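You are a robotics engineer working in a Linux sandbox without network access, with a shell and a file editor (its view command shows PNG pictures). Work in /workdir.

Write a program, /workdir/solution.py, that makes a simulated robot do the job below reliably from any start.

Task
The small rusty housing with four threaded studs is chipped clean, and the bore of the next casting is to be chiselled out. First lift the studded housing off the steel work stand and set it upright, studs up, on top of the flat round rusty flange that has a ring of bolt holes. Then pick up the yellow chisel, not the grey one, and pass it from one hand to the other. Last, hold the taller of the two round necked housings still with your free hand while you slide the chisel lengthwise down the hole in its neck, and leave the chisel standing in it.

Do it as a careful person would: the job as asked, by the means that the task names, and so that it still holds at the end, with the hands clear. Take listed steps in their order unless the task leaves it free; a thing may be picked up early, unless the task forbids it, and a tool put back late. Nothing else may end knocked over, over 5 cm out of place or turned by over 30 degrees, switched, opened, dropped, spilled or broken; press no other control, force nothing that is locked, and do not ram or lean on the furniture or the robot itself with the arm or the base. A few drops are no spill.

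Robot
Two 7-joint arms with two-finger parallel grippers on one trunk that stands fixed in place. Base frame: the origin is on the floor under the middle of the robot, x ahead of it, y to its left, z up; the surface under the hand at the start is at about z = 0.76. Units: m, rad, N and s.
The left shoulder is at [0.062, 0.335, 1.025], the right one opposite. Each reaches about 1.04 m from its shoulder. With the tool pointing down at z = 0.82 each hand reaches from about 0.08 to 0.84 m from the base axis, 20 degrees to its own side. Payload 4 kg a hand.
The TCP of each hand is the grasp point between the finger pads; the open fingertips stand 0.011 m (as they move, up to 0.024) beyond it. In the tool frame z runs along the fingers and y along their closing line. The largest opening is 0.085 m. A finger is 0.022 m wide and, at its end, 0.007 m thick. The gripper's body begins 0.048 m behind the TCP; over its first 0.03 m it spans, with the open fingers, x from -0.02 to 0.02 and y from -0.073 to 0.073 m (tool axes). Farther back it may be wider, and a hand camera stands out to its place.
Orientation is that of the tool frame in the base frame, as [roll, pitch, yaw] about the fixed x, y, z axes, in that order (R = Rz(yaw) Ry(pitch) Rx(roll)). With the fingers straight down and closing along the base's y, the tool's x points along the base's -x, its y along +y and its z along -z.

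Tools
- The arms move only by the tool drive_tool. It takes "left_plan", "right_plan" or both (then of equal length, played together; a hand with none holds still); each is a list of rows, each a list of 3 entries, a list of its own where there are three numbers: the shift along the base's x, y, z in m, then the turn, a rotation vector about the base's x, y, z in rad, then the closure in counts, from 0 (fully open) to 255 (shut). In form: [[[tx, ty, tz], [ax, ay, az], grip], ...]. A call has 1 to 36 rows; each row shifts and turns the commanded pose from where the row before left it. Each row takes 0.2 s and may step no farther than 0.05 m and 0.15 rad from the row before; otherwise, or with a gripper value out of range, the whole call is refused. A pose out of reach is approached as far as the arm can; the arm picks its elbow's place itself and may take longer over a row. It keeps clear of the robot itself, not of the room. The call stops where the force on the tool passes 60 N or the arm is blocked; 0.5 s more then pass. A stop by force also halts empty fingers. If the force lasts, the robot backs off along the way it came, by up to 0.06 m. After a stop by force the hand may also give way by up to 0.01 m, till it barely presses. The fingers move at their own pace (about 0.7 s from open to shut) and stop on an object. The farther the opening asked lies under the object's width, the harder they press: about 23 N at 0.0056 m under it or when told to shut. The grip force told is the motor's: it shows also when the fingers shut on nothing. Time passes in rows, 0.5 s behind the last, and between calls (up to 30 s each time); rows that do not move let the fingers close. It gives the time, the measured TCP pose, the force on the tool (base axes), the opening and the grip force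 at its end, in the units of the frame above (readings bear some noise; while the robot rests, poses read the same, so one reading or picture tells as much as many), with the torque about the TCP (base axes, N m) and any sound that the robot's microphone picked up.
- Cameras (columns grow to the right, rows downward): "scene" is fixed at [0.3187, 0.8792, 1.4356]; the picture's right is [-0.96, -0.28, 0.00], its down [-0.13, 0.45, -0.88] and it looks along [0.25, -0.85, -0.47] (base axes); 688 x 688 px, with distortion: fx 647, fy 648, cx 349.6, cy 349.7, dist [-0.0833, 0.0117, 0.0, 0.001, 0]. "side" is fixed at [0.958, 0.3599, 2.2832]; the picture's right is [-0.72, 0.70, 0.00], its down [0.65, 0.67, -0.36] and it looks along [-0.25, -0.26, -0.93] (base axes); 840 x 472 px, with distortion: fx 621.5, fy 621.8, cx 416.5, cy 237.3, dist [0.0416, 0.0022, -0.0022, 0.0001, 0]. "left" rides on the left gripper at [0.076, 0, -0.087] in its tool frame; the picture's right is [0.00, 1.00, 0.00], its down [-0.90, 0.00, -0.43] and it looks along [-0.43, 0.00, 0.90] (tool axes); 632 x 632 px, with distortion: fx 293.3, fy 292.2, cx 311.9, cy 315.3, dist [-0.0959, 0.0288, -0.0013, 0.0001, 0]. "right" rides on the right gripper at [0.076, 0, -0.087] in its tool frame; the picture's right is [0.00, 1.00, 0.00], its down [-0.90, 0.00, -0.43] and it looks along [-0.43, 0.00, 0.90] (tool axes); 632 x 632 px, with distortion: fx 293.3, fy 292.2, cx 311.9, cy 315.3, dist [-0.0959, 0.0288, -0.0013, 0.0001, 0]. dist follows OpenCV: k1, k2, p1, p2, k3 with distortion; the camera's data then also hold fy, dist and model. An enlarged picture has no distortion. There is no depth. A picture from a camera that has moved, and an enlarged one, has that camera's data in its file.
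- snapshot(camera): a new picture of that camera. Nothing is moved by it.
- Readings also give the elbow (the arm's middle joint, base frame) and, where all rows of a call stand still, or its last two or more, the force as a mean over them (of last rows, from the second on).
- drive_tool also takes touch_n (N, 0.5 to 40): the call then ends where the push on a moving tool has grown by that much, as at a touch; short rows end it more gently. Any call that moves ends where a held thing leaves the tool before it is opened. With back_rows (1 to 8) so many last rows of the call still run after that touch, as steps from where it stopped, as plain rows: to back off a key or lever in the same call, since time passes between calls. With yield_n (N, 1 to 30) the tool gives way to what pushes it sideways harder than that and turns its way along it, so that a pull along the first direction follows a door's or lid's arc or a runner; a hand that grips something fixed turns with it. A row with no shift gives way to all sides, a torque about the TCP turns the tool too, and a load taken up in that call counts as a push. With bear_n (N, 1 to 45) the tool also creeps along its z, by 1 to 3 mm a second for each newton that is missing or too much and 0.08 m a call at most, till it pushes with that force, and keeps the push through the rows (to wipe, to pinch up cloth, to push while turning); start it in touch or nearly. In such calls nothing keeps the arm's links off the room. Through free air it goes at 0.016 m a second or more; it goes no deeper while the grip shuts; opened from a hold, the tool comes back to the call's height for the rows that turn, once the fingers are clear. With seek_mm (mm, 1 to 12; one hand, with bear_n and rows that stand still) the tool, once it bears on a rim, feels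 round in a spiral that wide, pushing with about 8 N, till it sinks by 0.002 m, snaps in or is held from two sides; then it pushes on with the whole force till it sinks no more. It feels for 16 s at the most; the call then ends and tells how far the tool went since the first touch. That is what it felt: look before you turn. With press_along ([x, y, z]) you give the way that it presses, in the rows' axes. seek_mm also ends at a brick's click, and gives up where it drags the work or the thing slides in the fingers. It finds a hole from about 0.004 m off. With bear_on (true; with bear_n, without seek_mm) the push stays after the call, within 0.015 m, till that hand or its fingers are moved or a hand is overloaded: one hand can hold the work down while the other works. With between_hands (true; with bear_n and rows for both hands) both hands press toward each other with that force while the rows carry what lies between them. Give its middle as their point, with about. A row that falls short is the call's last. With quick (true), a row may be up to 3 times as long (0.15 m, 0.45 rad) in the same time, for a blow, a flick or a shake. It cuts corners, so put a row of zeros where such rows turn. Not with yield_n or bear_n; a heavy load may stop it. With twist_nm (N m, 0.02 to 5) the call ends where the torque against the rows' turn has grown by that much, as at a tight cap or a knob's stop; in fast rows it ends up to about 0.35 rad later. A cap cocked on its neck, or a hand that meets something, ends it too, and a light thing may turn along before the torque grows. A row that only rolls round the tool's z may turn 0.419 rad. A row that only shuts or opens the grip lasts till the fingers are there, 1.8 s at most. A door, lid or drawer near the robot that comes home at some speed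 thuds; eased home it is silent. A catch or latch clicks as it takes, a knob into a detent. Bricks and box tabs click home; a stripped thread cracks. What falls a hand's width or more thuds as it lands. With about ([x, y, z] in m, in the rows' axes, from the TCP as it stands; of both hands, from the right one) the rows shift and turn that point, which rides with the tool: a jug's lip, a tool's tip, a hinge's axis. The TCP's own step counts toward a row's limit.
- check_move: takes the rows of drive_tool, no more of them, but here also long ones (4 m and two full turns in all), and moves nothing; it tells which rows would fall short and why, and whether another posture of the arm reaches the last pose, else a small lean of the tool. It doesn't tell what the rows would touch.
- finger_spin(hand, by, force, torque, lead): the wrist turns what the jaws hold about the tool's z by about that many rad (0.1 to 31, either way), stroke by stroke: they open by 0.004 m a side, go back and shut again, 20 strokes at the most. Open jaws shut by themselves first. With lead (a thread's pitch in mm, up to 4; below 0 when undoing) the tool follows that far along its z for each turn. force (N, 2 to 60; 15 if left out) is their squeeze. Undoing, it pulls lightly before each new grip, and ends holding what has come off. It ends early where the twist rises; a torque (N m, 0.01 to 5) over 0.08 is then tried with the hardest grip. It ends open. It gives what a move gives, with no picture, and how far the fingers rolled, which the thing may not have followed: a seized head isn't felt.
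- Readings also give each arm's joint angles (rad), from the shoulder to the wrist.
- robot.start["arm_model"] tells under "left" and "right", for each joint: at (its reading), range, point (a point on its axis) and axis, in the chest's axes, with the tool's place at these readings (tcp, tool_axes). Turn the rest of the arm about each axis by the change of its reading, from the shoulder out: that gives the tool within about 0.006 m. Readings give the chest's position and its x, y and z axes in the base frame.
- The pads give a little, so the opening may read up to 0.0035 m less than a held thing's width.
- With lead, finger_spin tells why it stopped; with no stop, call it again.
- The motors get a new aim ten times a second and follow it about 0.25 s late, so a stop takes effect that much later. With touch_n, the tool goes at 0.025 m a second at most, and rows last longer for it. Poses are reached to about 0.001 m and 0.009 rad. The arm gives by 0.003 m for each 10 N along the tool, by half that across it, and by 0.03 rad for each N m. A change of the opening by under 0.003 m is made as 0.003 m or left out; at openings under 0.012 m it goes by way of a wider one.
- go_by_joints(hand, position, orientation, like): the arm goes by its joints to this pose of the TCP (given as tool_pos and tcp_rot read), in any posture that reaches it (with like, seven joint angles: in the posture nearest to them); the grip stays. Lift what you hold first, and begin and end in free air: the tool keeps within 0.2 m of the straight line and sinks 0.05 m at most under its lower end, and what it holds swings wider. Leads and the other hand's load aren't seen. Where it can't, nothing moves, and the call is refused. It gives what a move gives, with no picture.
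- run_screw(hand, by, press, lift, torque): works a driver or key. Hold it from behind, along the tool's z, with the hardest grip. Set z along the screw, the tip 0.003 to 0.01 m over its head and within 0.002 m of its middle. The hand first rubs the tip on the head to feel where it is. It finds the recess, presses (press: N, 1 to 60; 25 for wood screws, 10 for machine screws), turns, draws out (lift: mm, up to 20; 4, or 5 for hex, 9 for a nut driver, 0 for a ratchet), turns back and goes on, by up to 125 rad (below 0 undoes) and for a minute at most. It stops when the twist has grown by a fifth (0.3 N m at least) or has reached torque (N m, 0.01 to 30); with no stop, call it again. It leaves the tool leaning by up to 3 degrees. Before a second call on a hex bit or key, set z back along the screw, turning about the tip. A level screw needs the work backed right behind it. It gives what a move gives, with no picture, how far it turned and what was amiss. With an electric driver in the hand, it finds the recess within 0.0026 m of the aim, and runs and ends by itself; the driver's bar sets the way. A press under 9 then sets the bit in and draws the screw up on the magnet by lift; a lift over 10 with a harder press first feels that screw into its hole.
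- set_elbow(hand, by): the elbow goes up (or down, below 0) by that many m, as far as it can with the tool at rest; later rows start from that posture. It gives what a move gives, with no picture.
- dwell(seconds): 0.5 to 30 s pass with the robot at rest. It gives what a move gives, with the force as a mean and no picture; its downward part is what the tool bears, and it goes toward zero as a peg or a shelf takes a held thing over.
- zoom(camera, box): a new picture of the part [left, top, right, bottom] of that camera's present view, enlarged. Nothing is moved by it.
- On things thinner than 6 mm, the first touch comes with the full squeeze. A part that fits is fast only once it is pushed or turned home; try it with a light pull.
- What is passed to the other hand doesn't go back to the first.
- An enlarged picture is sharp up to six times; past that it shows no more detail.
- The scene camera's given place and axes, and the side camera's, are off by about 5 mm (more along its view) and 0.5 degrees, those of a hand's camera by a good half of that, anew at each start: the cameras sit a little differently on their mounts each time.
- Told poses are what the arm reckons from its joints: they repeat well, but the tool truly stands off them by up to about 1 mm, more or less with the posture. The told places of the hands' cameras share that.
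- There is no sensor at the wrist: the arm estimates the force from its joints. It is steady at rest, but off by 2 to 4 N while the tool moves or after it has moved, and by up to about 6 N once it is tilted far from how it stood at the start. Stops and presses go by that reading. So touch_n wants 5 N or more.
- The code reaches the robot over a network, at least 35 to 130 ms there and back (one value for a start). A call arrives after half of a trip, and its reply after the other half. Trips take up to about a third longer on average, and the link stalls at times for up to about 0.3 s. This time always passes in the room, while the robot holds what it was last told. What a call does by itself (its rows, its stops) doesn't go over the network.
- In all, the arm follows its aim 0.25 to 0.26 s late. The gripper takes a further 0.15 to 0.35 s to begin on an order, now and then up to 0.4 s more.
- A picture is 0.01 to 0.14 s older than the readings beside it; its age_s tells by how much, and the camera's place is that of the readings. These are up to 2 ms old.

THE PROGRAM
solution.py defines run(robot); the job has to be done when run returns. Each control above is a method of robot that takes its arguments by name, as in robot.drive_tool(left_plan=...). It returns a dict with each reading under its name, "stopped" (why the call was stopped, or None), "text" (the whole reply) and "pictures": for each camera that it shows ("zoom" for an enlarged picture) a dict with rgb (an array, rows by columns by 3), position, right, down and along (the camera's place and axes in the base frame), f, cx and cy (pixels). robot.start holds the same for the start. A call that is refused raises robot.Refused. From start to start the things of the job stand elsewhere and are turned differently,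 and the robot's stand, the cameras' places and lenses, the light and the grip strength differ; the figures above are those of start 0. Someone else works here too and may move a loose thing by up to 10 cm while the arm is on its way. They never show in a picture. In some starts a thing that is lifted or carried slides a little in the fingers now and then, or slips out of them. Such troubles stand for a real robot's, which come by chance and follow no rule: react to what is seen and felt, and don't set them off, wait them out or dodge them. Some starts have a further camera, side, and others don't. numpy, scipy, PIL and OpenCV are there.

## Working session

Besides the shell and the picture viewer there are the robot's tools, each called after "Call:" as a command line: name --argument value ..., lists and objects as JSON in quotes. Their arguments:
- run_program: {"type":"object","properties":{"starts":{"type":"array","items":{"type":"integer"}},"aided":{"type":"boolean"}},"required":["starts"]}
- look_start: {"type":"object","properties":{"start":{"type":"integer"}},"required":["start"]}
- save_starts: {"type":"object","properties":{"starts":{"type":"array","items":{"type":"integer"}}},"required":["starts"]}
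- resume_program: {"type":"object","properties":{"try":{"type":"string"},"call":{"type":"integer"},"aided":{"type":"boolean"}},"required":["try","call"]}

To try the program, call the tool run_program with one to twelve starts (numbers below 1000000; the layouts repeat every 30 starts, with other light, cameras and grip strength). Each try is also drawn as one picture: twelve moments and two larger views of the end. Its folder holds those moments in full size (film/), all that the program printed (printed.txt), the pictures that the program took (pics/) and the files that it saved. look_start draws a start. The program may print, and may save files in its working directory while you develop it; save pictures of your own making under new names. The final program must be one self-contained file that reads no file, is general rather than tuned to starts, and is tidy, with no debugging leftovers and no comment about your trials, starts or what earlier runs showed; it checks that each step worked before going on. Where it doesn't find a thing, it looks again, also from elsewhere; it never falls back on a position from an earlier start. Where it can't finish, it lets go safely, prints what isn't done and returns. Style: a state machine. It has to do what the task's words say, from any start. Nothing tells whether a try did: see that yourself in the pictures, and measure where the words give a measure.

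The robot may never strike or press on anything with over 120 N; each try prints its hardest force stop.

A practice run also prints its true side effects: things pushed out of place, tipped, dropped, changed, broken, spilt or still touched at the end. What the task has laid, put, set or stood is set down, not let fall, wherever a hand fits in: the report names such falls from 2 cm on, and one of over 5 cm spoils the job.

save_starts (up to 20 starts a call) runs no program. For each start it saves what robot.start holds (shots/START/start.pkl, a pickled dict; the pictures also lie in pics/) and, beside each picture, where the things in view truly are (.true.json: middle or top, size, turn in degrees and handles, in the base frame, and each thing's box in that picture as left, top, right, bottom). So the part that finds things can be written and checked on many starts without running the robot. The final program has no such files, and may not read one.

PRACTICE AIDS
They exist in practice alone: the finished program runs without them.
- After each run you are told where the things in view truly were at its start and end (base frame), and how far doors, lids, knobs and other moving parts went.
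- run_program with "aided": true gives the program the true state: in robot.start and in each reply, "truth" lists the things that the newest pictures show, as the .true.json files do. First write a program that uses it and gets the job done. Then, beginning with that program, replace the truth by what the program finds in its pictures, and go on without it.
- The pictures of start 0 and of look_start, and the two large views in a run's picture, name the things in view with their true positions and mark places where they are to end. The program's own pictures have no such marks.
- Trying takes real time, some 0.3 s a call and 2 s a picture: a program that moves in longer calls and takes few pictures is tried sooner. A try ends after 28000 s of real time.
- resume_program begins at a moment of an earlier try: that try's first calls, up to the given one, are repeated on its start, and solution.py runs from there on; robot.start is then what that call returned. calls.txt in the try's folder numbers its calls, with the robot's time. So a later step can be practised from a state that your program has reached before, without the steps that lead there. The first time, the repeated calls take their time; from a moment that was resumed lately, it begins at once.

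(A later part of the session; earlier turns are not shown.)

```bash
cd /workdir && cat src/a_geometry.py src/b_vision.py src/c_things.py
```

```text
"""Set the studded housing on the flange, pass the yellow chisel from hand to hand and
stand it in the bore of the taller necked housing while the free hand holds that still."""
from collections import Counter, namedtuple

import cv2
import numpy as np
from scipy.spatial.transform import Rotation

rad = np.radians
X, Y, UP = np.eye(3)
TABLE = 0.76
WORK_LOW, WORK_HIGH = np.array([0.26, -0.65, TABLE]), np.array([1.05, 0.65, TABLE])

# The gripper, in its tool frame.
FULL_OPENING = 0.085
WRIST_BACK = 0.31
CAMERA_AT = np.array([0.076, 0.0, -0.087])
CAMERA_DIP = 0.444

# The sizes of the things.
RING_RADIUS, RING_BORE, RING_THICKNESS = 0.0515, 0.0285, 0.007
HOUSING_HEIGHT = 0.0535         # from its foot to the face that carries the studs
FLANGE_RADIUS, FLANGE_BORE, FLANGE_HEIGHT = 0.071, 0.035, 0.030
NECK_RADIUS, NECK_BORE, CASTING_RADIUS, CASTING_FOOT = 0.0305, 0.020, 0.068, 0.040
CHISEL_LENGTH, CHISEL_WIDTH = 0.196, 0.022
STAND_HALF, STAND_HEIGHT = 0.139, 0.195


# ---------------------------------------------------------------- geometry

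def unit(v):
    v = np.asarray(v, float)
    return v / np.linalg.norm(v)


def length(v):
    return float(np.linalg.norm(v))


def wrap(angle):
    return (angle + np.pi) % (2 * np.pi) - np.pi


def azimuth(v):
    return float(np.arctan2(v[1], v[0]))


def heading(az):
    return np.array([np.cos(az), np.sin(az), 0.0])


def at_height(point, z):
    return np.array([point[0], point[1], z])


def angle_between(a, b):
    return float(np.arccos(np.clip(unit(a) @ unit(b), -1, 1)))


def turn(rotation_vector):
    return Rotation.from_rotvec(rotation_vector).as_matrix()


def turn_between(before, after):
    return Rotation.from_matrix(after @ before.T).as_rotvec()


def turn_onto(a, b):
    """The shortest turn that takes direction a to direction b."""
    return turn(unit(np.cross(a, b) + 1e-12) * angle_between(a, b))


def axes(z, y):
    """The frame with this z axis whose y axis lies nearest to y."""
    z = unit(z)
    y = unit(y - z * (y @ z))
    return np.column_stack([np.cross(y, z), y, z])


def aim(az, dip, roll=0.0):
    """The tool pointing towards az and dip under the level; without roll its camera is on top."""
    return turn(UP * az) @ turn(Y * dip) @ axes(X, -Y) @ turn(UP * roll)


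def view_pose(eye, target, az):
    """The tool pose that puts its camera at eye, looking at target, with the picture's top towards az."""
    R = axes(np.subtract(target, eye), heading(az - np.pi / 2)) @ turn(Y * CAMERA_DIP)
    return eye - R @ CAMERA_AT, R


def grid(*ranges):
    return np.stack(np.meshgrid(*ranges, indexing="ij"), -1).reshape(-1, len(ranges))


def fingertip(opening):
    """How far the fingertips stand beyond the TCP."""
    return 0.024 - 0.013 * (opening / FULL_OPENING) ** 3


# ---------------------------------------------------------------- pictures

EDGE, YELLOW, RUST, GREY, DARK, SEEN = range(6)


def gripper_hulls(p, R, opening):
    """Convex parts, as corner points, that together cover a gripper."""
    def slab(half_x, y0, y1, z):
        return grid([-half_x, half_x], [y0, y1], [z])

    half = opening / 2
    tip = fingertip(opening) + 0.002
    parts = [np.vstack([slab(0.021, -0.04, 0.04, -0.052), slab(0.04, -0.04, 0.04, -0.082)])]
    for side in (-1, 1):
        pad = slab(0.012, side * (half - 0.001), side * (half + 0.011), tip - 0.036)
        parts.append(np.vstack([pad, pad + 0.036 * UP]))
        parts.append(np.vstack([slab(0.016, side * (half - 0.001), side * (half + 0.02), tip - 0.044),
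                                slab(0.021, side * 0.004, side * 0.075, -0.075), pad]))
    return [p + part @ R.T for part in parts]


class View:
    """A picture freed of distortion, as maps of edges and colours; the grippers are blanked out."""

    def __init__(self, picture, hulls=()):
        self.eye = np.array(picture["position"], float)
        self.axes = np.array([picture["right"], picture["down"], picture["along"]], float)
        self.f = float(picture["f"])
        self.middle = np.array([picture["cx"], picture["cy"]], np.float32)
        rgb = np.ascontiguousarray(picture["rgb"])
        if picture.get("dist") is not None:
            ideal = np.array([[self.f, 0, self.middle[0]], [0, self.f, self.middle[1]], [0, 0, 1]])
            real = ideal.copy()
            real[1, 1] = picture.get("fy", self.f)
            rgb = cv2.undistort(rgb, real, np.array(picture["dist"], float), None, ideal)
        self.rgb = rgb
        clear = np.ones(rgb.shape[:2], np.uint8)
        for hull in hulls:
            seen = (hull - self.eye) @ self.axes.T
            if seen[:, 2].min() > 0.005:
                cv2.fillConvexPoly(clear, cv2.convexHull(self.pixels(seen).astype(np.int32)), 0)
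        sharp = cv2.GaussianBlur(self.measure(rgb) * clear[..., None], (0, 0), 0.5)
        self.pyramid = [sharp, cv2.GaussianBlur(sharp, (0, 0), 0.87)]
        for _ in range(5):
            self.pyramid.append(cv2.GaussianBlur(cv2.pyrDown(self.pyramid[-1]), (0, 0), 0.6))

    @staticmethod
    def measure(rgb):
        """Per pixel: the edge direction as a doubled angle, and how yellow, rusty, grey and dark it is."""
        def ramp(value, low, high):
            return np.clip((value - low) / (high - low), 0, 1)

        colour = cv2.GaussianBlur(rgb.astype(np.float32), (0, 0), 0.9)
        du, dv = (cv2.Sobel(np.sqrt(colour + 10), -1, *order, scale=1 / 8) for order in ((1, 0), (0, 1)))
        uu, vv, uv = (du * du).mean(-1), (dv * dv).mean(-1), (du * dv).mean(-1)
        strength = uu + vv + 0.06
        red, green, blue = cv2.split(colour)
        top = colour.max(-1)
        yellow = ramp((green - blue) / (top + 5), 0.34, 0.44)
        rust = ramp((red - green) / (top + 10), 0.14, 0.26) * (1 - yellow)
        grey = ramp((top - colour.min(-1)) / (top + 10), 0.40, 0.22)
        dark = ramp(top / np.percentile(top, 90), 0.45, 0.20)
        return np.dstack([(vv - uu) / strength, -2 * uv / strength, yellow, rust, grey, dark, np.ones_like(top)])

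    def pixels(self, seen):
        return seen[..., :2] / np.maximum(seen[..., 2:], 1e-3) * self.f + self.middle

    def level(self, blur, near):
        """The level of the pyramid that is smeared by about blur metres for a thing at near."""
        return int(np.clip(round(np.log2(self.f * blur / length(near - self.eye))) + 1, 0, len(self.pyramid) - 1))

    def read(self, level, seen):
        """The values of the maps at a two-dimensional array of points given in the camera's axes."""
        where = np.clip(self.pixels(seen) / 2 ** max(level - 1, 0), -9, 9999).astype(np.float32)
        return cv2.remap(self.pyramid[level], where, None, cv2.INTER_LINEAR)

    def colour(self, channel, points, blur):
        """How much of a colour lies at each point, and whether this view shows the point at all."""
        parts = np.array_split((points - self.eye) @ self.axes.T, len(points) // 30000 + 1)
        return np.array([np.concatenate([self.read(level, part[None])[0, :, kind + 1] for part in parts])
                         for level, kind in ((self.level(blur, points.mean(0)), channel), (0, SEEN))])


# ---------------------------------------------------------------- models

Found = namedtuple("Found", "at R score")


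class Model:
    """Samples on a thing's outline and faces, each with the edge or colour expected there.

    A sample has a place, the direction of its edge, a sideways offset as seen from the camera
    (the outline of a rod), a facing (it is hidden when that points away) and a weight.
    """

    def __init__(self, *groups):
        table = np.vstack(groups).astype(np.float32)
        self.place, self.along, self.facing = table[:, 0:3], table[:, 3:6], table[:, 6:9]
        self.offset = table[:, 9]
        self.weight = table[:, 10:]

    def score(self, view, at, R, blur):
        """How well each of many poses agrees with the view."""
        level = view.level(blur, at.mean(0))
        total = []
        for first in range(0, len(at), 500):
            frame = (view.axes @ R[first:first + 500]).transpose(0, 2, 1).astype(np.float32)
            shift = ((at[first:first + 500] - view.eye) @ view.axes.T).astype(np.float32)
            seen, along = self.place @ frame + shift[:, None], self.along @ frame
            side = np.cross(along, seen)
            values = view.read(level, seen + side * (self.offset / np.sqrt((side * side).sum(-1) + 1e-12))[..., None])
            du, dv = side[..., 1], -side[..., 0]
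            values[..., 1] = (values[..., 0] * (du * du - dv * dv) + values[..., 1] * 2 * du * dv) / (du * du + dv * dv + 1e-12)
            shown = ((self.facing @ frame) * seen).sum(-1) <= 0
            total.append(((values[..., 1:] * self.weight).sum(-1) * shown).sum(-1))
        return np.concatenate(total)


def samples(place, along, facing, offset, channel, weight, par=0.0):
    """Rows for a Model. A sample that is in sight counts against it when it reads less than par."""
    weights = weight / len(place) * (np.eye(6)[channel] - par * np.eye(6)[SEEN])
    columns = [place, along, facing, np.reshape(offset, (-1, 1)), weights]
    return np.hstack([np.broadcast_to(c, (len(place), np.shape(c)[-1])) for c in columns])


def circle(radius, z, channel, weight, count=24, facing=0):
    out = np.array([heading(a) for a in np.arange(count) * 2 * np.pi / count])
    return samples(out * radius + z * UP, np.cross(UP, out), out * facing, 0.0, channel, weight)


def rod(heights, offsets, channel, weight, middle=(0, 0), par=0.0):
    table = grid([middle[0]], [middle[1]], heights, offsets)
    return samples(table[:, :3], UP, np.zeros(3), table[:, 3], channel, weight, par)


def edge(start, end, weight, count=10):
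    return samples(np.linspace(start, end, count + 2)[1:-1], unit(np.subtract(end, start)), np.zeros(3), 0.0, EDGE, weight)


def agreement(model, views, at, R, blur):
    return sum(model.score(view, at, R, blur) for view in views)


def refine(model, views, at, R, freedom, blurs):
    """Climb to the best pose nearby. The rows of freedom are the likely steps, as shift and turn.

    The score that comes back is the mean over the two views that agree best.
    """
    random = np.random.default_rng(0)
    count = len(freedom)
    mean, spread = np.zeros(count), np.eye(count)
    for blur in blurs:
        spread = spread + np.eye(count) * (0.5 * blur / blurs[0]) ** 2
        for _ in range(4):
            trials = random.multivariate_normal(mean, spread, 50 * count)
            steps = trials @ freedom
            scores = agreement(model, views, at + steps[:, :3], turn(steps[:, 3:]) @ R, blur)
            best = trials[np.argsort(-scores)[:6 * count]]
            spread = 0.3 * spread + 0.7 * (best - mean).T @ (best - mean) / len(best)
            mean = best.mean(0)
    step = mean @ freedom
    at, R = at + step[:3], turn(step[3:]) @ R
    scores = sorted(float(model.score(view, at[None], R[None], blurs[-1])[0]) for view in views)
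    return Found(at, R, float(np.mean(scores[-2:])))


def freedom(shifts, shift, turns=(), angle=0.0):
    none = np.zeros(3)
    return np.array([np.r_[shift * v, none] for v in shifts] + [np.r_[none, angle * v] for v in turns])

# The studded housing, from the middle of its upper face; x points through a window between two ribs.
STUDS = [0.040 * heading(rad(a))[:2] for a in (45, 135, 225, 315)]
RING = Model(circle(RING_RADIUS, 0, EDGE, 1.0), circle(RING_BORE, 0, EDGE, 0.7, 16),
             circle(0.012, 0, DARK, 0.2, 4), circle(0.04, 0, DARK, -0.2, 8))
HOUSING = Model(
    circle(RING_RADIUS, 0, EDGE, 1.0, 48), circle(RING_BORE, 0, EDGE, 0.6, 32),
    circle(RING_RADIUS, -RING_THICKNESS, EDGE, 0.6, 32, facing=1),
    circle(0.054, RING_THICKNESS - HOUSING_HEIGHT, EDGE, 0.5, 32, facing=1),
    circle(0.054, -HOUSING_HEIGHT, EDGE, 0.5, 32, facing=1),
    *[rod(np.linspace(0.005, 0.02, 5), [-0.0036, 0.0036], EDGE, 0.2, stud) for stud in STUDS],
    *[rod(np.linspace(0.006, 0.021, 5), [0], GREY, 0.2, stud) for stud in STUDS])

# The flange, from the middle of its upper face.
FLANGE = Model(
    circle(FLANGE_RADIUS, 0, EDGE, 1.0, 40), circle(FLANGE_BORE, 0, EDGE, 0.8),
    circle(FLANGE_RADIUS, -FLANGE_HEIGHT, EDGE, 0.5, facing=1),
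    circle(0.043, 0, RUST, 0.3, 12), circle(0.065, 0, RUST, 0.3, 12), circle(0.015, 0, RUST, -0.5, 8),
    circle(0.043, 0, DARK, -0.3, 12), circle(0.09, -FLANGE_HEIGHT, RUST, -0.3, 12))

# A necked housing, from the middle of the mouth of its bore.
MOUTH = Model(
    circle(NECK_BORE, 0, EDGE, 1.0), circle(NECK_RADIUS, 0, EDGE, 0.6),
    circle(0.013, 0, DARK, 0.8, 8), circle(0.022, 0, GREY, 0.4, 12), circle(0.025, 0, DARK, -0.8, 12),
    circle(0.04, -0.04, RUST, 0.4, 8))

# The chisel, from its middle; z points to the cutting edge, and the paint is worn off most of the blade.
ACROSS, CORE, OUTLINE = [-0.007, -0.0035, 0, 0.0035, 0.007], [-0.003, 0, 0.003], [-0.0115, 0.0115]
CHISEL = Model(
    rod(np.linspace(-0.086, 0.042, 24), ACROSS, YELLOW, 3.6, par=0.3),
    rod([-0.086, -0.082, -0.078], ACROSS, YELLOW, 0.6, par=0.3),
    rod([0.054, 0.062, 0.07], ACROSS, YELLOW, -0.6),
    rod([0.076, 0.08, 0.084], ACROSS, YELLOW, 0.9, par=0.1),
    rod([-0.092, -0.096], ACROSS, YELLOW, -0.5),
    rod([-0.092, -0.096], ACROSS, GREY, 0.3),
    rod([-0.14, -0.13, -0.12, -0.112, -0.104, 0.105, 0.12, 0.135], CORE, YELLOW, -3.5),
    rod(np.linspace(-0.09, 0.09, 18), [-0.016, 0.016], YELLOW, -2.0),
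    rod(np.linspace(-0.096, 0.04, 20), OUTLINE, EDGE, 0.8, par=0.2),
    rod([-0.135, -0.125, -0.115, -0.105], OUTLINE, EDGE, -0.5),
    rod([-0.1, -0.091, -0.089], ACROSS, EDGE, -0.7))


def stand_edges(out):
    """The edges of one side of the work stand, from the middle of its top."""
    middle, half = out * STAND_HALF, np.cross(UP, out) * STAND_HALF
    return [edge(middle - half, middle + half, 0.5, 14),
            edge(middle + half - 0.03 * UP, middle + half - STAND_HEIGHT * UP, 0.15, 6),
            samples(np.linspace(0.9 * middle - 0.9 * half, 0.9 * middle + 0.9 * half, 6), UP, np.zeros(3), 0.0, RUST, 0.1, 0.5)]


STAND = Model(*[part for out in (X, Y, -X, -Y) for part in stand_edges(out)])


def pad_edges(side):
    """The edges of a fully open finger pad that its own camera sees, in the tool frame."""
    face, inner, outer = side * 0.043, side * 0.0457, side * 0.051
    top, bottom, root, tip = 0.0093, -0.0106, -0.026, 0.011
    return [edge([top, inner, root], [top, inner, tip], 1.0), edge([top, outer, root], [top, outer, tip], 0.8),
            edge([top, inner, root], [top, outer, root], 0.5, 5), edge([top, face, tip], [top, outer, tip], 0.5, 5),
            edge([bottom, face, root], [bottom, face, tip], 1.0), edge([top, face, tip], [bottom, face, tip], 0.6)]


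PADS = Model(*pad_edges(-1), *pad_edges(1))


# ---------------------------------------------------------------- finding the things

def lattice(low, high, step):
    return grid(*[np.arange(a, b + step / 2, step) for a, b in zip(low, high)])


def away_from(places, others):
    for other in others:
        places = places[np.linalg.norm((places - other)[:, :2], axis=1) > 0.1]
    return places


def coloured(views, places, channel, blur, least, seen_by=1):
    """Those places that enough views show, and show in this colour."""
    amount, shown = sum(view.colour(channel, places, blur) for view in views)
    return places[(shown > seen_by - 0.5) & (amount > least * shown)]


def candidates(model, views, places, turns, blur, count, apart):
    """The best few poses among all places in all turns, at least apart from each other."""
    at, R = np.repeat(places, len(turns), axis=0), np.tile(turns, (len(places), 1, 1))
    scores = agreement(model, views, at, R, blur) if len(at) else np.zeros(0)
    picked = []
    while len(at) and len(picked) < count:
        best = scores.argmax()
        picked.append((at[best], R[best]))
        far = np.linalg.norm(at - at[best], axis=1) > apart
        at, R, scores = at[far], R[far], scores[far]
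    return picked


def best_of(finds, least):
    best = max(finds, key=lambda found: found.score, default=None)
    return best if best and best.score >= least else None


def leanings(*rings):
    """Upright, and count ways of leaning by each angle."""
    return np.array([np.eye(3)] + [turn(heading(2 * np.pi * k / count) * angle)
                                   for angle, count in rings for k in range(count)])


def mount_error(picture, p, R):
    """How far a hand's camera sits off its told place, in the tool frame: the open pads show it."""
    views = [View(picture)]
    (at, _), = candidates(PADS, views, p + lattice([-0.009] * 3, [0.009] * 3, 0.001), R[None], 0.0005, 1, 1)
    pads = refine(PADS, views, at, R, freedom((X, Y, UP), 0.001), (0.0005, 0.0002))
    return (p - pads.at) @ R if pads.score > 4 else np.zeros(3)


def fit_housing(views, at, R):
    """The whole pose of the studded housing, given its upper ring roughly."""
    ring = refine(RING, views, at, R, freedom((X, Y, UP), 0.008, (X, Y), 0.2), (0.004, 0.002))
    turns = ring.R @ turn(np.outer(rad(np.arange(0, 90, 3)), UP))
    (at, R), = candidates(HOUSING, views, ring.at[None], turns, 0.002, 1, 1)
    return refine(HOUSING, views, at, R, freedom((X, Y, UP), 0.003, (X, Y, UP), 0.06), (0.002, 0.001, 0.0005))


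def find_housing(views, low, high, tries, least, others=()):
    """The studded housing, studs up, with its upper face in a box."""
    places = coloured(views, away_from(lattice(low, high, 0.01), others), RUST, 0.015, 0.35, 2)
    fits = [fit_housing(views, at, R) for at, R in candidates(RING, views, places, leanings((0.45, 8)), 0.004, tries, 0.025)]
    return best_of([fit for fit in fits if length(fit.at - np.clip(fit.at, low, high)) < 0.015
                    and angle_between(fit.R[:, 2], UP) < rad(35)], least)


def find_raised_housing(views):
    return find_housing(views, WORK_LOW + (STAND_HEIGHT + 0.03) * UP, WORK_HIGH + (STAND_HEIGHT + 0.17) * UP, 8, 1.6)


def find_fallen_housing(views, others):
    low, high = WORK_LOW + HOUSING_HEIGHT * UP, WORK_HIGH + (HOUSING_HEIGHT + FLANGE_HEIGHT) * UP
    return find_housing(views, low, high, 10, 1.2, others)


def find_stand(views, near):
    middle = at_height(near, TABLE + STAND_HEIGHT)
    places = middle + lattice([-0.14, -0.14, 0], [0.14, 0.14, 0], 0.01)
    starts = candidates(STAND, views, places, turn(np.outer(rad(np.arange(0, 90, 4)), UP)), 0.006, 3, 0.03)
    loose = freedom((X, Y), 0.008, (UP,), 0.04)
    return best_of([refine(STAND, views, at, R, loose, (0.004, 0.002)) for at, R in starts], 0.5)


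def find_flange(views, low, high, least, others=()):
    places = away_from(lattice(at_height(low, TABLE + FLANGE_HEIGHT), at_height(high, TABLE + FLANGE_HEIGHT), 0.008), others)
    starts = candidates(FLANGE, views, coloured(views, places, RUST, 0.04, 0.15), leanings(), 0.005, 3, 0.03)
    loose = freedom((X, Y), 0.006)
    return best_of([refine(FLANGE, views, at, R, loose, (0.004, 0.002, 0.001)) for at, R in starts], least)


def find_mouths(views, low, high, least):
    """The mouths of necked housings in a box, the clearest first."""
    places = coloured(views, lattice(low, high, 0.008), DARK, 0.008, 0.25, min(2, len(views)))
    loose = freedom((X, Y, UP) if high[2] > low[2] else (X, Y), 0.005)
    finds = [refine(MOUTH, views, at, R, loose, (0.003, 0.0015, 0.0008))
             for at, R in candidates(MOUTH, views, places, leanings(), 0.004, 6, 0.05)]
    mouths = []
    for found in sorted(finds, key=lambda found: -found.score):
        if found.score > least and all(length((found.at - other.at)[:2]) > 0.1 for other in mouths):
            mouths.append(found)
    return mouths


def fit_chisel(views, at, R, shifts, turns, slide=0.1, either_way=True):
    """The chisel near a pose: first its line, then where along it and which way round it lies."""
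    at, R, _ = refine(CHISEL, views, at, R, freedom(shifts, 0.008, turns, 0.1), (0.005, 0.0025))
    places = at + np.outer(np.arange(-slide, slide, 0.002), R[:, 2])
    finds = []
    for way in (R, R @ turn(X * np.pi))[:1 + either_way]:
        (start, _), = candidates(CHISEL, views, places, way[None], 0.0015, 1, 1)
        finds.append(refine(CHISEL, views, start, way, freedom(shifts, 0.002, turns, 0.02), (0.0015, 0.001)))
    return best_of(finds, -np.inf)


def rod_starts(views, places, directions, seen_by):
    places = coloured(views, places, YELLOW, 0.012, 0.15, seen_by)
    return candidates(CHISEL, views, places, np.array([turn_onto(UP, d) for d in directions]), 0.006, 2, 0.05)


def chisel_points(chisel):
    return chisel.at + np.outer(np.linspace(-0.5, 0.5, 15) * CHISEL_LENGTH, chisel.R[:, 2])


def chisel_gap(chisel, blocks):
    return min(block.distance(chisel_points(chisel)).min() for block in blocks) - CHISEL_WIDTH / 2


def find_flat_chisel(views):
    lying = UP * CHISEL_WIDTH / 2
    level = [heading(a) for a in rad(np.arange(0, 360, 12))]
    starts = rod_starts(views, lattice(WORK_LOW + lying, WORK_HIGH + lying, 0.01), level, 1)
    return best_of([fit_chisel(views, at, R, (X, Y), (UP,)) for at, R in starts], 1.3)


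def find_propped_chisel(views, blocks):
    """The chisel at any slope, resting on one of the blocks."""
    places = lattice(WORK_LOW + UP * CHISEL_WIDTH / 2, WORK_HIGH + 0.11 * UP, 0.012)
    places = places[np.min([block.distance(places) for block in blocks], axis=0) < 0.1]
    sloping = [turn(UP * az) @ turn(Y * slope) @ X for az, slope in rad(grid(np.arange(0, 360, 15), np.arange(-80, 81, 20)))]
    fits = [fit_chisel(views, at, R, (X, Y, UP), R.T[:2]) for at, R in rod_starts(views, places, sloping, 2)]
    return best_of([fit for fit in fits
                    if chisel_gap(fit, blocks) < 0.015 and chisel_points(fit)[:, 2].min() > TABLE - 0.003], 1.3)


def find_loose_chisel(views, blocks):
    """The chisel wherever it has come to rest; it counts as lying flat unless the views clearly say otherwise."""
    flat = find_flat_chisel(views)
    if flat and chisel_gap(flat, blocks) > 0.03:
        return flat
    propped = find_propped_chisel(views, blocks)
    if not (flat and propped):
        return flat or propped
    flat_fit, propped_fit = agreement(CHISEL, views, np.array([flat.at, propped.at]), np.array([flat.R, propped.R]), 0.001)
    return propped if propped_fit > 1.1 * flat_fit else flat


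def refind_chisel(views, known):
    """The chisel at the height and slope that it had, wherever it has gone within a hand's length."""
    places = known.at + lattice([-0.13, -0.13, 0], [0.13, 0.13, 0], 0.008)
    directions = turn(np.outer(rad(np.arange(0, 360, 10)), UP)) @ known.R[:, 2]
    return best_of([fit_chisel(views, at, R, (X, Y), (UP,)) for at, R in rod_starts(views, places, directions, 1)], 1.2)


def chisel_still_there(views, known):
    """Half hidden between the fingers, the chisel counts as unmoved unless it clearly fits better elsewhere."""
    now = refine(CHISEL, views, known.at, known.R, freedom((X, Y), 0.001, (UP,), 0.01), (0.0015, 0.001))
    best = refind_chisel(views, known)
    now = best if best and now.score < 0.6 * best.score else now
    shift = (now.at - known.at) @ known.R
    return (now.score > 0.7 and length(shift[:2]) < 0.008 and abs(shift[2]) < 0.025
            and angle_between(now.R[:, 2], known.R[:, 2]) < rad(10))
```

```bash
cd /workdir && cat src/d_robot.py; cat dev/probe.py; cat dev/mkinject.py; cat build.sh
```

```text
# ---------------------------------------------------------------- what stands in the way

class Block(namedtuple("Block", "at az half_length half_width rounding low high")):
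    """An upright prism with rounded corners: a cylinder, a slab or a lying rod."""

    def distance(self, points):
        local = np.abs((points - self.at) @ turn(UP * self.az))[..., :2]
        beside = np.linalg.norm(np.maximum(local - [self.half_length, self.half_width], 0), axis=-1) - self.rounding
        over = np.maximum(points[..., 2] - self.high, self.low - points[..., 2])
        return np.where((beside > 0) & (over > 0), np.hypot(beside, over), np.maximum(beside, over))


def cylinder(at, radius, high):
    return Block(at, 0.0, 0.0, 0.0, radius, TABLE, high)


def lying_rod(chisel):
    return Block(chisel.at, azimuth(chisel.R[:, 2]), CHISEL_LENGTH / 2, 0.0, 0.014, TABLE, TABLE + 0.04)


TABLE_TOP = Block(np.zeros(3), 0.0, 2.0, 2.0, 0.0, 0.0, TABLE)


def gripper_balls(p, R, opening):
    """Balls that fill the hand and its wrist, as rows of x, y, z and radius."""
    half, tip = opening / 2, fingertip(opening)
    balls = [(0, 0, -0.075, 0.028), (0.08, 0, -0.095, 0.028), (-0.033, 0, -0.095, 0.026)]
    balls += [(0, 0, z, 0.046) for z in np.linspace(-0.12, -WRIST_BACK, 5)]
    for side in (-1, 1):
        balls += [(x, side * (half + 0.004), tip - 0.005, 0.005) for x in (-0.007, 0.007)]
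        balls += [(0, side * (half + 0.008), tip - 0.022, 0.01), (0, side * (half + 0.014), tip - 0.05, 0.016),
                  (0, side * (0.045 + 0.28 * half), -0.065, 0.018), (0.055, side * 0.025, -0.14, 0.025)]
    balls = np.array(balls)
    return np.column_stack([p + balls[:, :3] @ R.T, balls[:, 3]])


def clearance(blocks, balls, shifts):
    """The least gap between the balls and the blocks, for each of an array of shifts."""
    points = shifts[..., None, :] + balls[:, :3]
    return np.min([(block.distance(points) - balls[:, 3]).min(-1) for block in blocks], axis=0)


def hand_clearance(blocks, p, R, opening, way_in):
    """The least gap between the hand and the blocks, while it comes way_in along its z to the pose."""
    return clearance(blocks, gripper_balls(p, R, opening), -np.outer(np.linspace(0, way_in, 4), R[:, 2])).min()


# ---------------------------------------------------------------- the arms

SWIVEL, ELBOW = 2, 3            # among an arm's seven joints


class Setback(Exception):
    """A step went wrong."""


class Refusal(Setback):
    """The robot would not make a move."""


class Chain:
    """An arm's kinematics, for choosing the posture in which it goes to a pose."""

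    def __init__(self, start, side):
        model = start["arm_model"][side]
        base, chest = np.array(start["chest position"]), np.array(start["chest axes"]).T
        self.zero = np.array(model["at"])
        self.low, self.high = np.array(model["range"]).T
        self.points = np.array(model["point"]) @ chest.T + base
        self.axes = np.array([unit(chest @ axis) for axis in model["axis"]])
        self.tcp, self.tool = chest @ model["tcp"] + base, chest @ np.array(model["tool_axes"]).T
        self.shoulder = at_height(self.points[0], self.points[1, 2])

    def forward(self, joints):
        """The tool's pose and its Jacobian."""
        R, shift, points, spins = np.eye(3), np.zeros(3), [], []
        for point, axis, step in zip(self.points, self.axes, turn(self.axes * (joints - self.zero)[:, None])):
            points.append(R @ point + shift)
            spins.append(R @ axis)
            R, shift = R @ step, shift + R @ (point - step @ point)
        p = R @ self.tcp + shift
        return p, R @ self.tool, np.hstack([np.cross(spins, p - np.array(points)), 0.3 * np.array(spins)]).T

    def solve(self, p, R, joints):
        """Joint angles for a pose, near to the given ones and with the same swivel of the elbow."""
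        joints = np.array(joints, float)
        for _ in range(80):
            here, tool, jacobian = self.forward(joints)
            jacobian[:, SWIVEL] = 0
            miss = np.r_[p - here, 0.3 * turn_between(tool, R)]
            change = np.linalg.solve(jacobian.T @ jacobian + 3e-4 * np.eye(7), jacobian.T @ miss)
            joints += change / max(1, np.abs(change).max() / 0.3)
            joints[ELBOW] = np.clip(joints[ELBOW], 0.2, self.high[ELBOW])
        return joints

    def posture(self, p, R, swivel):
        """Joint angles for a pose, with the elbow on top or swung aside by swivel, and the wrist unwound."""
        pan = np.sign(self.axes[0, 2]) * azimuth(p - WRIST_BACK * R[:, 2] - self.shoulder)
        joints = self.solve(p, R, [pan, 0.6, swivel, 1.4, 0.0, 1.0, 0.0])
        flipped = joints * [1, 1, 1, 1, 1, -1, 1] + np.pi * np.array([0, 0, 0, 0, 1, 0, 1])
        best = min(wrap(joints), wrap(flipped), key=lambda q: 6 * (q[4] - swivel) ** 2 + q[6] ** 2)
        return np.clip(best, self.low, self.high)

    def can_take(self, p, R):
        return length(self.forward(self.posture(p, R, 0.0))[0] - p) < 0.003


class Rig:
    """The link to the robot, with its latest readings. It notices when a hand has lost its load."""

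    def __init__(self, robot):
        self.robot, self.readings = robot, dict(robot.start)
        self.lost_at = None
        self.arms = [Arm(self, side) for side in ("left", "right")]

    def call(self, control, **arguments):
        try:
            reply = getattr(self.robot, control)(**arguments)
        except self.robot.Refused as refusal:
            raise Refusal(f"{control} was refused: {refusal}") from refusal
        self.readings.update(reply)
        for arm in self.arms:
            if arm.load and not arm.load.fits(arm.opening):
                name, arm.load, self.lost_at = arm.load.name, None, arm.p
                raise Setback(f"the {name} slipped out of the {arm.side} hand")
        return reply


class Load(namedtuple("Load", "name at R")):
    """What a hand holds, and its pose in the tool frame."""

    def fits(self, opening):
        least, most = {"housing": (0.005, 0.02), "chisel": (0.016, 0.029)}[self.name]
        return least < opening < most


class Arm:
    def __init__(self, rig, side):
        self.rig, self.side = rig, side
        self.chain = Chain(rig.readings, side)
        self.shoulder = self.chain.shoulder
        self.closure, self.load = 0, None
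        self.lens = rig.readings["pictures"][side]
        self.camera_error = mount_error(self.lens, self.p, self.R)

    @property
    def p(self):
        return np.array(self.rig.readings[f"{self.side}_tool_pos"])

    @property
    def R(self):
        return Rotation.from_euler("xyz", self.rig.readings[f"{self.side}_tcp_rot"]).as_matrix()

    @property
    def opening(self):
        return self.rig.readings[f"{self.side}_gripper_width"]

    @property
    def joints(self):
        return np.array(self.rig.readings[f"{self.side}_joint angles"])

    def bearing(self, point):
        return azimuth(point - self.shoulder)

    def stretch(self, p, R):
        return length(p - WRIST_BACK * R[:, 2] - self.shoulder)

    def reaches(self, p, R):
        return 0.29 < self.stretch(p, R) < 0.72

    def within_reach(self, p, R):
        """The place p, shifted towards the shoulder or away from it as far as the arm needs."""
        shifts = np.outer(sorted(np.arange(-0.4, 0.2, 0.01), key=abs), heading(self.bearing(p - WRIST_BACK * R[:, 2])))
        return next((q for q in p + shifts if 0.3 < self.stretch(q, R) < 0.7), p)

    def drive(self, rows, **limits):
        for first in range(0, len(rows), 36):
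            stopped = self.rig.call("drive_tool", **{f"{self.side}_plan": rows[first:first + 36]}, **limits)["stopped"]
            if stopped:
                return stopped
        return None

    def rows_to(self, p, R, step, spin):
        shift, twist = p - self.p, turn_between(self.R, self.R if R is None else R)
        count = max(1, int(np.ceil(max(length(shift) / step, length(twist) / spin))))
        return [[(shift / count).tolist(), (twist / count).tolist(), self.closure]] * count

    def move(self, p, R=None, step=0.04, spin=0.12):
        """Go straight to a pose through free air."""
        stopped = self.drive(self.rows_to(p, R, step, spin))
        if stopped:
            raise Setback(f"the {self.side} arm {stopped}")
        if length(self.p - p) > 0.003:
            self.rig.call("dwell", seconds=0.6)

    def swing_to(self, p):
        """Go straight to a place, turning with the arm so that the wrist need not."""
        self.move(p, turn(UP * wrap(self.bearing(p) - self.bearing(self.p))) @ self.R, step=0.03)

    def feel(self, p, R=None, step=0.005, touch=8):
        """Go slowly towards a pose till the hand touches something; tells how far it stayed short."""
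        self.drive(self.rows_to(p, R, step, 0.03), touch_n=touch)
        return length(self.p - p)

    def go_by_joints(self, p, R, like):
        stopped = self.rig.call("go_by_joints", hand=self.side, position=p.tolist(), like=like.tolist(),
                                orientation=Rotation.from_matrix(R).as_euler("xyz").tolist())["stopped"]
        if stopped:
            raise Setback(f"the {self.side} arm {stopped}")

    def jump(self, p, R, swivel=0.0):
        """Go to a pose in a posture chosen afresh; if need be by way of a plain one, or straight."""
        posture = self.chain.posture(p, R, swivel)
        try:
            return self.go_by_joints(p, R, posture)
        except Refusal:
            halfway = at_height((self.p + p) / 2, max(self.p[2], p[2]))
            plain = aim(self.bearing(halfway), rad(65))
        try:
            self.go_by_joints(halfway, plain, self.chain.posture(halfway, plain, 0.0))
            self.go_by_joints(p, R, posture)
        except Refusal:
            self.move(p, R)
            if length(self.p - p) > 0.02 or length(turn_between(self.R, R)) > 0.1:
                raise

    def raise_elbow(self):
        """Swing the elbow back on top, in hops so short that the tool hardly leaves its pose."""
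        p, R, joints = self.p, self.R, self.joints
        hops = int(abs(joints[SWIVEL]) / 0.45)
        for swivel in np.linspace(joints[SWIVEL], 0.0, hops + 1)[1:]:
            joints[SWIVEL] = swivel
            joints = self.chain.solve(p, R, joints)
            self.go_by_joints(p, R, np.clip(joints, self.chain.low, self.chain.high))

    def rise(self, height):
        if self.p[2] < height - 0.01:
            self.move(self.within_reach(at_height(self.p, height), self.R))

    def back_off(self, distance):
        self.move(self.p - distance * self.R[:, 2], step=0.02)

    def set_fingers(self, opening):
        self.load = None
        self.closure = int(round(255 * (1 - opening / FULL_OPENING)))
        self.drive([[[0, 0, 0], [0, 0, 0], self.closure]])

    def grasp(self, name, thing, offset=0.0):
        """Shut the fingers on a thing, which they centre between them; tells whether they have it."""
        self.set_fingers(0.0)
        load = Load(name, (thing.at - self.p) @ self.R * [1, 0, 1] + offset * Y, self.R.T @ thing.R)
        self.load = load if load.fits(self.opening) else None
        return self.load is not None

    def held(self):
        """The pose of the load."""
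        return self.p + self.R @ self.load.at, self.R @ self.load.R

    def note_load(self, seen):
        self.load = Load(self.load.name, (seen.at - self.p) @ self.R, self.R.T @ seen.R)

    def look(self, field=None):
        """A view from the hand's camera; with field (half width over distance), its enlarged middle."""
        if field:
            half, u, v = self.lens["f"] * field, self.lens["cx"], self.lens["cy"]
            box = [int(u - half), int(v - half), int(u + half), int(v + half)]
            picture = self.rig.call("zoom", camera=self.side, box=box)["pictures"]["zoom"]
        else:
            picture = self.rig.call("snapshot", camera=self.side)["pictures"][self.side]
        picture = dict(picture, position=picture["position"] + self.R @ self.camera_error)
        return View(picture, [hull for arm in self.rig.arms for hull in gripper_hulls(arm.p, arm.R, arm.opening)])

    def look_from(self, eye, target, radius=None):
        """Take the camera to eye, or as near as the arm gets with ease, and look at target."""
        eye, az = np.clip(eye, [0.3, -0.42, TABLE], [1.0, 0.55, 1.4]), self.bearing(target)
        outward = heading(self.bearing(eye))
        out = (eye - self.shoulder) @ outward
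        for distance in np.arange(max(out, 0.4), 0.39, -0.02):
            place = eye + (distance - out) * outward
            p, R = view_pose(place, target, az)
            if self.stretch(p, R) < 0.7:
                break
        self.jump(p, R)
        return self.look(radius and radius / length(target - place))


# ======== development instrumentation
import pickle as _pickle, time as _time
_say = print
def _log(*a):
    with open('log.txt', 'a') as f: _say(*a, file=f)
def print(*a):
    _say(_S['t'], *[str(x)[:150] for x in a]); _log('PRINT', *a)
_S = dict(t=0.0, truth={}, state='', n=0, job=None)
np.set_printoptions(precision=3, suppress=True, linewidth=200)
def _true(key):
    L = [t for n, t in _S['truth'].items() if key in n and 'centre' in t]
    return f"{L[0]['centre']} y{L[0]['yaw']} t{L[0]['tilt']}" if L else ''
_call = Rig.call
def _logged_call(self, control, **kw):
    reply = None; _S['n'] += 1
    class Spy:
        Refused = self.robot.Refused
        def __getattr__(s, name):
            def f(**k):
                nonlocal reply
                reply = getattr(real, name)(**k); return reply
            return f
    real, self.robot = self.robot, Spy()
    try: return _call(self, control, **kw)
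    finally:
        self.robot = real
        if reply is not None:
            L = self.readings; _S['t'] = L['time_s']
            for t in reply.get('truth') or []: _S['truth'][t['name']] = t
            h = kw.get('hand') or kw.get('camera') or ('left' if 'left_plan' in kw else 'right')
            if control in ('snapshot', 'zoom'):
                pic = dict(next(iter(reply['pictures'].values()))); pic['rgb'] = cv2.imencode('.png', pic['rgb'])[1]
                arm = [a for a in self.arms if a.side == h][0]; pic['position'] = pic['position'] + arm.R @ arm.camera_error
                with open('shots.pkl', 'ab') as f:
                    _pickle.dump(dict(tag=_S['state'], cam=h, pic=pic, fixed=True, call=_S['n'], truth=dict(_S['truth']), read={k: v for k, v in L.items() if k not in ('pictures', 'text', 'truth', 'arm_model')}), f)
                _log(f"#{_S['n']} {L['time_s']:.1f} {control} {h}")
            else:
                extra = 'OUT-OF-REACH' if 'out of reach' in reply['text'] else ''
                extra += ' HEARD ' + reply['text'].split('heard')[1][:20] if 'heard' in reply['text'] else ''
                rows = kw.get(h + '_plan'); what = control[:5] + (f"[{len(rows)}]" if rows else '') + (' touch' if 'touch_n' in kw else '')
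                _log(f"#{_S['n']} {L['time_s']:.1f} {what} {h} {np.round(L[h + '_tool_pos'], 3).tolist()} F{L[h + '_force']} w{L[h + '_gripper_width']} q{np.round(L[h + '_joint angles'], 1).tolist()} e{np.round(L[h + '_elbow'], 2).tolist()} {extra} {(reply['stopped'] or '')[:75]}")
                if 'OUT' in extra and control != 'set_elbow': _say(L['time_s'], 'OUT OF REACH', _S['state'])
Rig.call = _logged_call
def _show(f):
    if f is None: return 'None'
    if isinstance(f, list): return ' ; '.join(_show(x) for x in f)
    if isinstance(f, Found): return f"{f.at} z{f.R[:, 2].round(2)} s{f.score:.2f}"
    return str(f)
def _wrap(name, key):
    g = globals()[name]
    def w(*a, **k):
        t = _time.process_time(); r = g(*a, **k); _log(f"   {name} -> {_show(r)} | true {_true(key)} ({_time.process_time() - t:.1f}s)"); return r
    globals()[name] = w
for _n, _k in dict(find_housing='studded', find_stand='stand', find_flange='flange', find_mouths='tall bearing', find_loose_chisel='yellow', find_flat_chisel='yellow', find_propped_chisel='yellow', refind_chisel='yellow', chisel_still_there='yellow', mount_error='none').items(): _wrap(_n, _k)
def _wrap_method(name):
    g = getattr(Job, name); static = isinstance(Job.__dict__[name], staticmethod)
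    def w(self, *a, **k):
        _S['job'] = self
        if name in _STATES: _S['state'] = name; _log('==', name); _S['path'].append(name)
        r = g(*a, **k) if static else g(self, *a, **k)
        if name not in _STATES: _log(f"   {name} -> {r} held {[(a.held()[0], a.held()[1][:, 2].round(2), 'in tool', a.load.at, a.load.R[:, 2].round(2)) for a in self.rig.arms if a.load]} | true {_true('studded' if 'housing' in name else 'yellow')}")
        return r
    setattr(Job, name, w)
_S['path'] = []
_STATES = 'survey search_housing grip_housing lift_housing set_housing check_housing find_chisel grip_chisel move_chisel_clear raise_chisel inspect_chisel pass_chisel hold_casting insert_chisel let_go check_chisel draw_chisel_out recover give_up'.split()
for _n in _STATES + ['sight_chisel', 'chisel_beside_mouth']: _wrap_method(_n)
_refine = refine
def refine(model, *a):
    r = _refine(model, *a)
    if model is CHISEL and sys._getframe(1).f_code.co_name == 'draw_chisel_out': _log('   refine upright', _show(r), '| true', _true('yellow'))
    if model is HOUSING and sys._getframe(1).f_code.co_name in ('sight_housing', 'grip_housing'): _log('   refine housing', _show(r))
    return r
import sys
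_run = run
def run(robot):
    try: _run(robot)
    finally:
        rep = {k: v for k, v in Counter(_S['path']).items() if v > 1}
        if rep: _say('repeats', rep)
# usage: mkinject.py START:state:n:fraction[,state:n:fraction...] ...   -> dev/inject.py
import sys,json,glob
plan={}
for a in sys.argv[1:]:
    i,rest=a.split(':',1)
    for g in sorted(glob.glob(f'/workdir/shots/{int(i)%30}/pics/*.true.json')):
        d=json.load(open(g)); T=d if isinstance(d,list) else d.get('things',d)
        y=[t for t in T if 'yellow' in t['name']]
        if y: break
    plan[tuple(y[0]['centre'][:2])]=[(s.split(':')[0],int(s.split(':')[1]),float(s.split(':')[2])) for s in rest.split(',')]
open('/workdir/dev/inject.py','w').write(f'''
# practice only: let the load go at chosen moments, to exercise the recovery
_PLAN = {plan!r}
class _Clumsy:
    def __init__(s, real):
        s.real, s.start, s.Refused, s.count, s.mark = real, real.start, real.Refused, 0, None
        y = [t for t in real.start['truth'] if 'yellow' in t['name']][0]['centre']
        s.todo = list(min(_PLAN.items(), key=lambda kv: np.hypot(kv[0][0] - y[0], kv[0][1] - y[1]))[1])
    def __getattr__(s, name): return getattr(s.real, name)
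    def drive_tool(s, **k):
        h = 'left' if 'left_plan' in k else 'right'; rows = k[h + '_plan']
        arm = [a for a in _S['job'].rig.arms if a.side == h][0]
        if s.mark != len(_S['path']): s.mark, s.count = len(_S['path']), 0
        if s.todo and arm.load and _S['state'] == s.todo[0][0] and any(rows[0][0] + rows[0][1]):
            s.count += 1
            if s.count == s.todo[0][1]:
                f = s.todo.pop(0)[2]; n = max(1, int(len(rows) * f))
                r = s.real.drive_tool(**{{h + '_plan': rows[:n]}})
                _say('INJECT', _S['state'], h, r[h + '_tool_pos']); _log('INJECT')
                s.real.drive_tool(**{{h + '_plan': [[[0, 0, 0], [0, 0, 0], int(255 * (1 - (arm.opening + 0.014) / 0.085))]]}})
                if arm.load.name == 'housing': s.real.drive_tool(**{{h + '_plan': [[(-0.02 * arm.R[:, 2]).tolist(), (0.14 * np.cross(UP, arm.R[:, 2])).tolist(), 150]] * 3}}); _S['n'] += 1
                s.real.dwell(seconds=2.0); _S['n'] += 3
                return s.real.drive_tool(**{{h + '_plan': [[[0, 0, 0], [0, 0, 0], 255]]}})
        return s.real.drive_tool(**k)
_run2 = run
def run(robot): _run2(_Clumsy(robot))
''')
#!/bin/sh
cd /workdir
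cat src/a_geometry.py src/b_vision.py src/c_things.py src/d_robot.py src/e_job.py > final.py
if [ "$1" = final ]; then cp final.py solution.py; else cat final.py dev/probe.py $1 > solution.py; fi
python3 -c "import ast;ast.parse(open('/workdir/solution.py').read())" && wc -l solution.py
```

View /workdir/view/a.png

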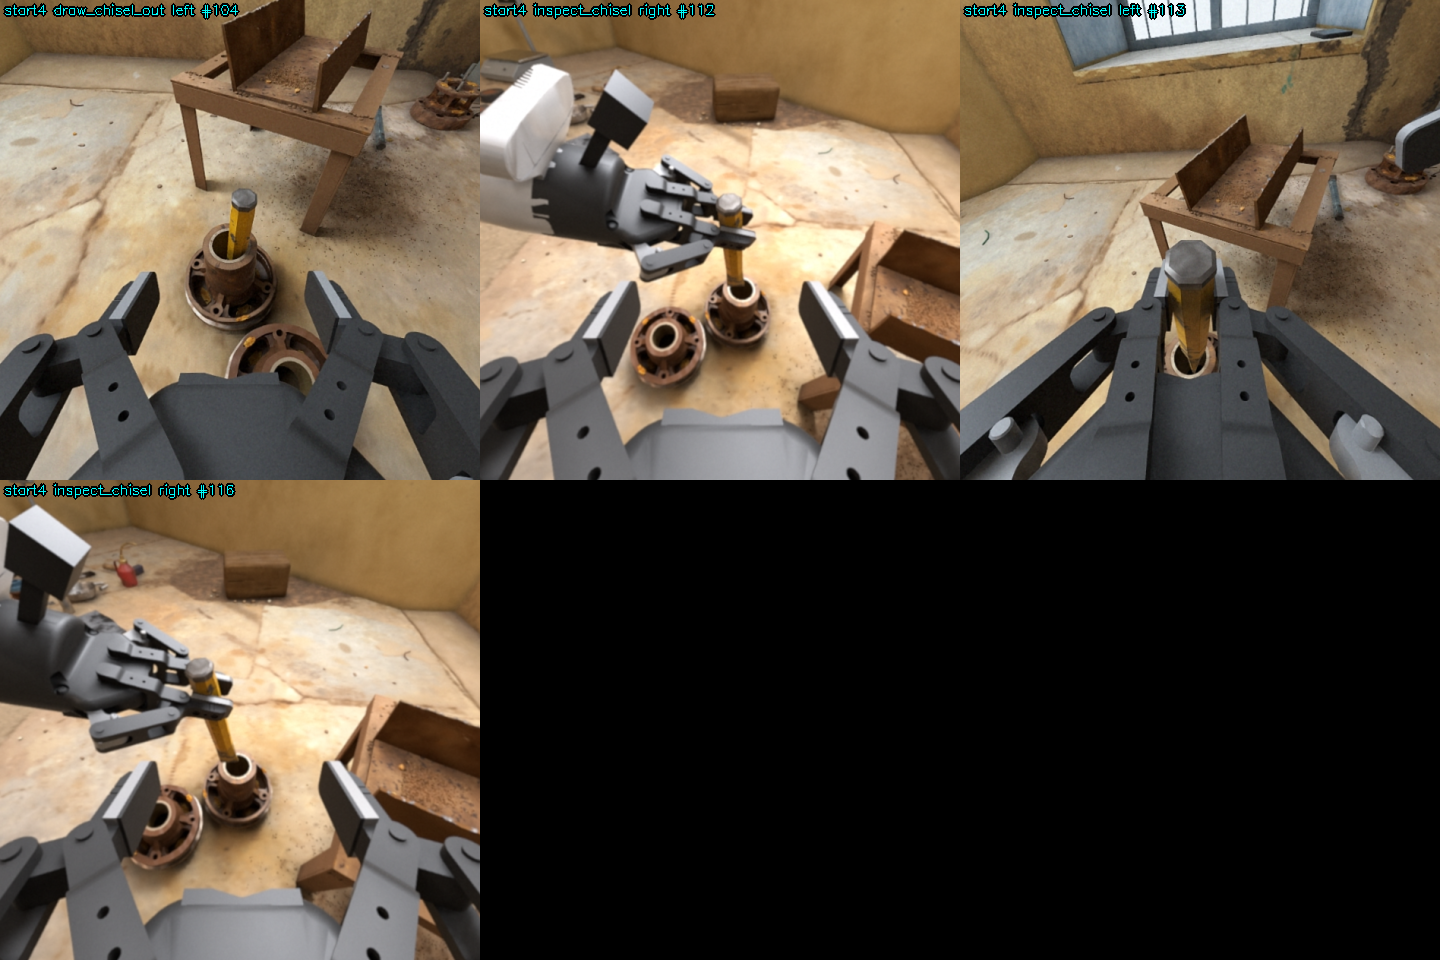

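```bash
cd /workdir && cat dev/vt.py; cat /tmp/v.py; grep -h "sight_chisel" runs/021_start*/log.txt | cut -c1-50 | awk '{print $3}' | sort | uniq -c; ls runs | tr '\n' ' '
```

```text
import sys; sys.path.insert(0,'/workdir/dev')
from util import shots, sheet, os, glob, pickle, json
import time
exec(open('/workdir/src/a_geometry.py').read()+open('/workdir/src/b_vision.py').read()+(open('/workdir/src/c_things.py').read() if os.path.exists('/workdir/src/c_things.py') else ''))
def pose_of(s,h):
    r=s['read']; return np.array(r[h+'_tool_pos']),Rotation.from_euler('xyz',r[h+'_tcp_rot']).as_matrix(),r[h+'_gripper_width']
_M={}
def mount(run,h):
    i=int(run.split('start')[1])
    if (i,h) not in _M:
        st=pickle.load(open(f'/workdir/shots/{i}/start.pkl','rb'))
        _M[i,h]=mount_error(st['pictures'][h],np.array(st[h+'_tool_pos']),Rotation.from_euler('xyz',st[h+'_tcp_rot']).as_matrix())
    return _M[i,h]
def mk(s):
    pic=dict(s['pic'])
    if s['cam'] in ('left','right') and 'fixed' not in s: pic['position']=pic['position']+pose_of(s,s['cam'])[1]@mount(s['run'],s['cam'])
    return View(pic,[x for h in ('left','right') for x in gripper_hulls(*pose_of(s,h))])
def pick(S,tag,cam=None,k=0):
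    L=[s for s in S if s['tag']==tag and (cam is None or s['cam']==cam)]; return L[k] if L else None
def true(s,key): return [t for n,t in s['truth'].items() if key in n and 'centre' in t][0]
COL=[(0,255,0),(255,0,255),(255,0,0),(0,255,255),(0,0,255)]
def draw(view,model,at,R,im=None,only=None):
    im=view.rgb.copy() if im is None else im
    F=(view.axes@R).T; seen=model.place@F+view.axes@(at-view.eye); side=np.cross(model.along@F,seen)
    shown=((model.facing@F)*seen).sum(-1)<=0
    seen=seen+side*(model.offset/np.linalg.norm(side,axis=1))[:,None]
    for uv,w,ok in zip(view.pixels(seen),model.weight,shown):
        c=int(np.abs(w).argmax())
        if ok and (only is None or c in only) and np.abs(uv).max()<5000: cv2.circle(im,tuple(int(round(x*16)) for x in uv),24,COL[c] if w[c]>0 or c==0 else (255,255,255),-1,cv2.LINE_AA,4)
    return im
def crop(view,im,P,r):
    seen=view.axes@(P-view.eye); u,v=view.pixels(seen); h=view.f*r/seen[2]
    return cv2.warpAffine(im,np.array([[250/h,0,250-u*250/h],[0,250/h,250-v*250/h]]),(500,500))
RUNS=sorted(r for r in os.listdir('/workdir/runs') if os.path.exists(f'/workdir/runs/{r}/shots.pkl'))
exec(open('/workdir/dev/vt.py').read())
items=[]
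for a in sys.argv[1:]:
    if 'start' in a: S=shots(a); run=a; continue
    for s in S:
        if s['call']==int(a): items.append((f"{run[4:]} {s['tag']} {s['cam']} #{s['call']}",mk(s).rgb))
sheet(items,int(os.environ.get('C',3)),int(os.environ.get('Z',480)))
     40 False
     21 True
003_start2 004_start0 005_start0 006_start1 006_start15 006_start18 006_start2 006_start20 006_start3 006_start7 006_start9 007_start10 007_start11 007_start12 007_start13 007_start14 007_start16 007_start4 007_start5 007_start6 007_start8 008_start0 009_start0 010_start10 010_start13 010_start15 010_start18 010_start20 010_start6 011_start0 011_start10 011_start13 011_start15 011_start18 011_start20 011_start6 012_start0 012_start10 012_start13 012_start15 012_start18 013_start15 013_start17 013_start19 013_start21 013_start22 013_start23 014_start17 014_start18 014_start24 014_start25 014_start26 014_start27 014_start28 014_start29 015_start0 015_start15 015_start17 015_start18 015_start22 015_start27 016_start1 016_start2 016_start3 016_start4 016_start5 016_start7 016_start8 016_start9 017_start1 017_start2 017_start3 017_start4 017_start5 017_start7 017_start8 017_start9 018_start1 018_start2 018_start3 018_start4 018_start5 018_start7 018_start8 018_start9 019_start1 019_start11 019_start12 019_start2 019_start3 019_start4 019_start5 019_start7 020_start1 020_start2 020_start3 020_start4 020_start5 020_start7 020_start8 020_start9 021_start1 021_start12 021_start16 021_start2 021_start3 021_start4 021_start5 021_start9 
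```

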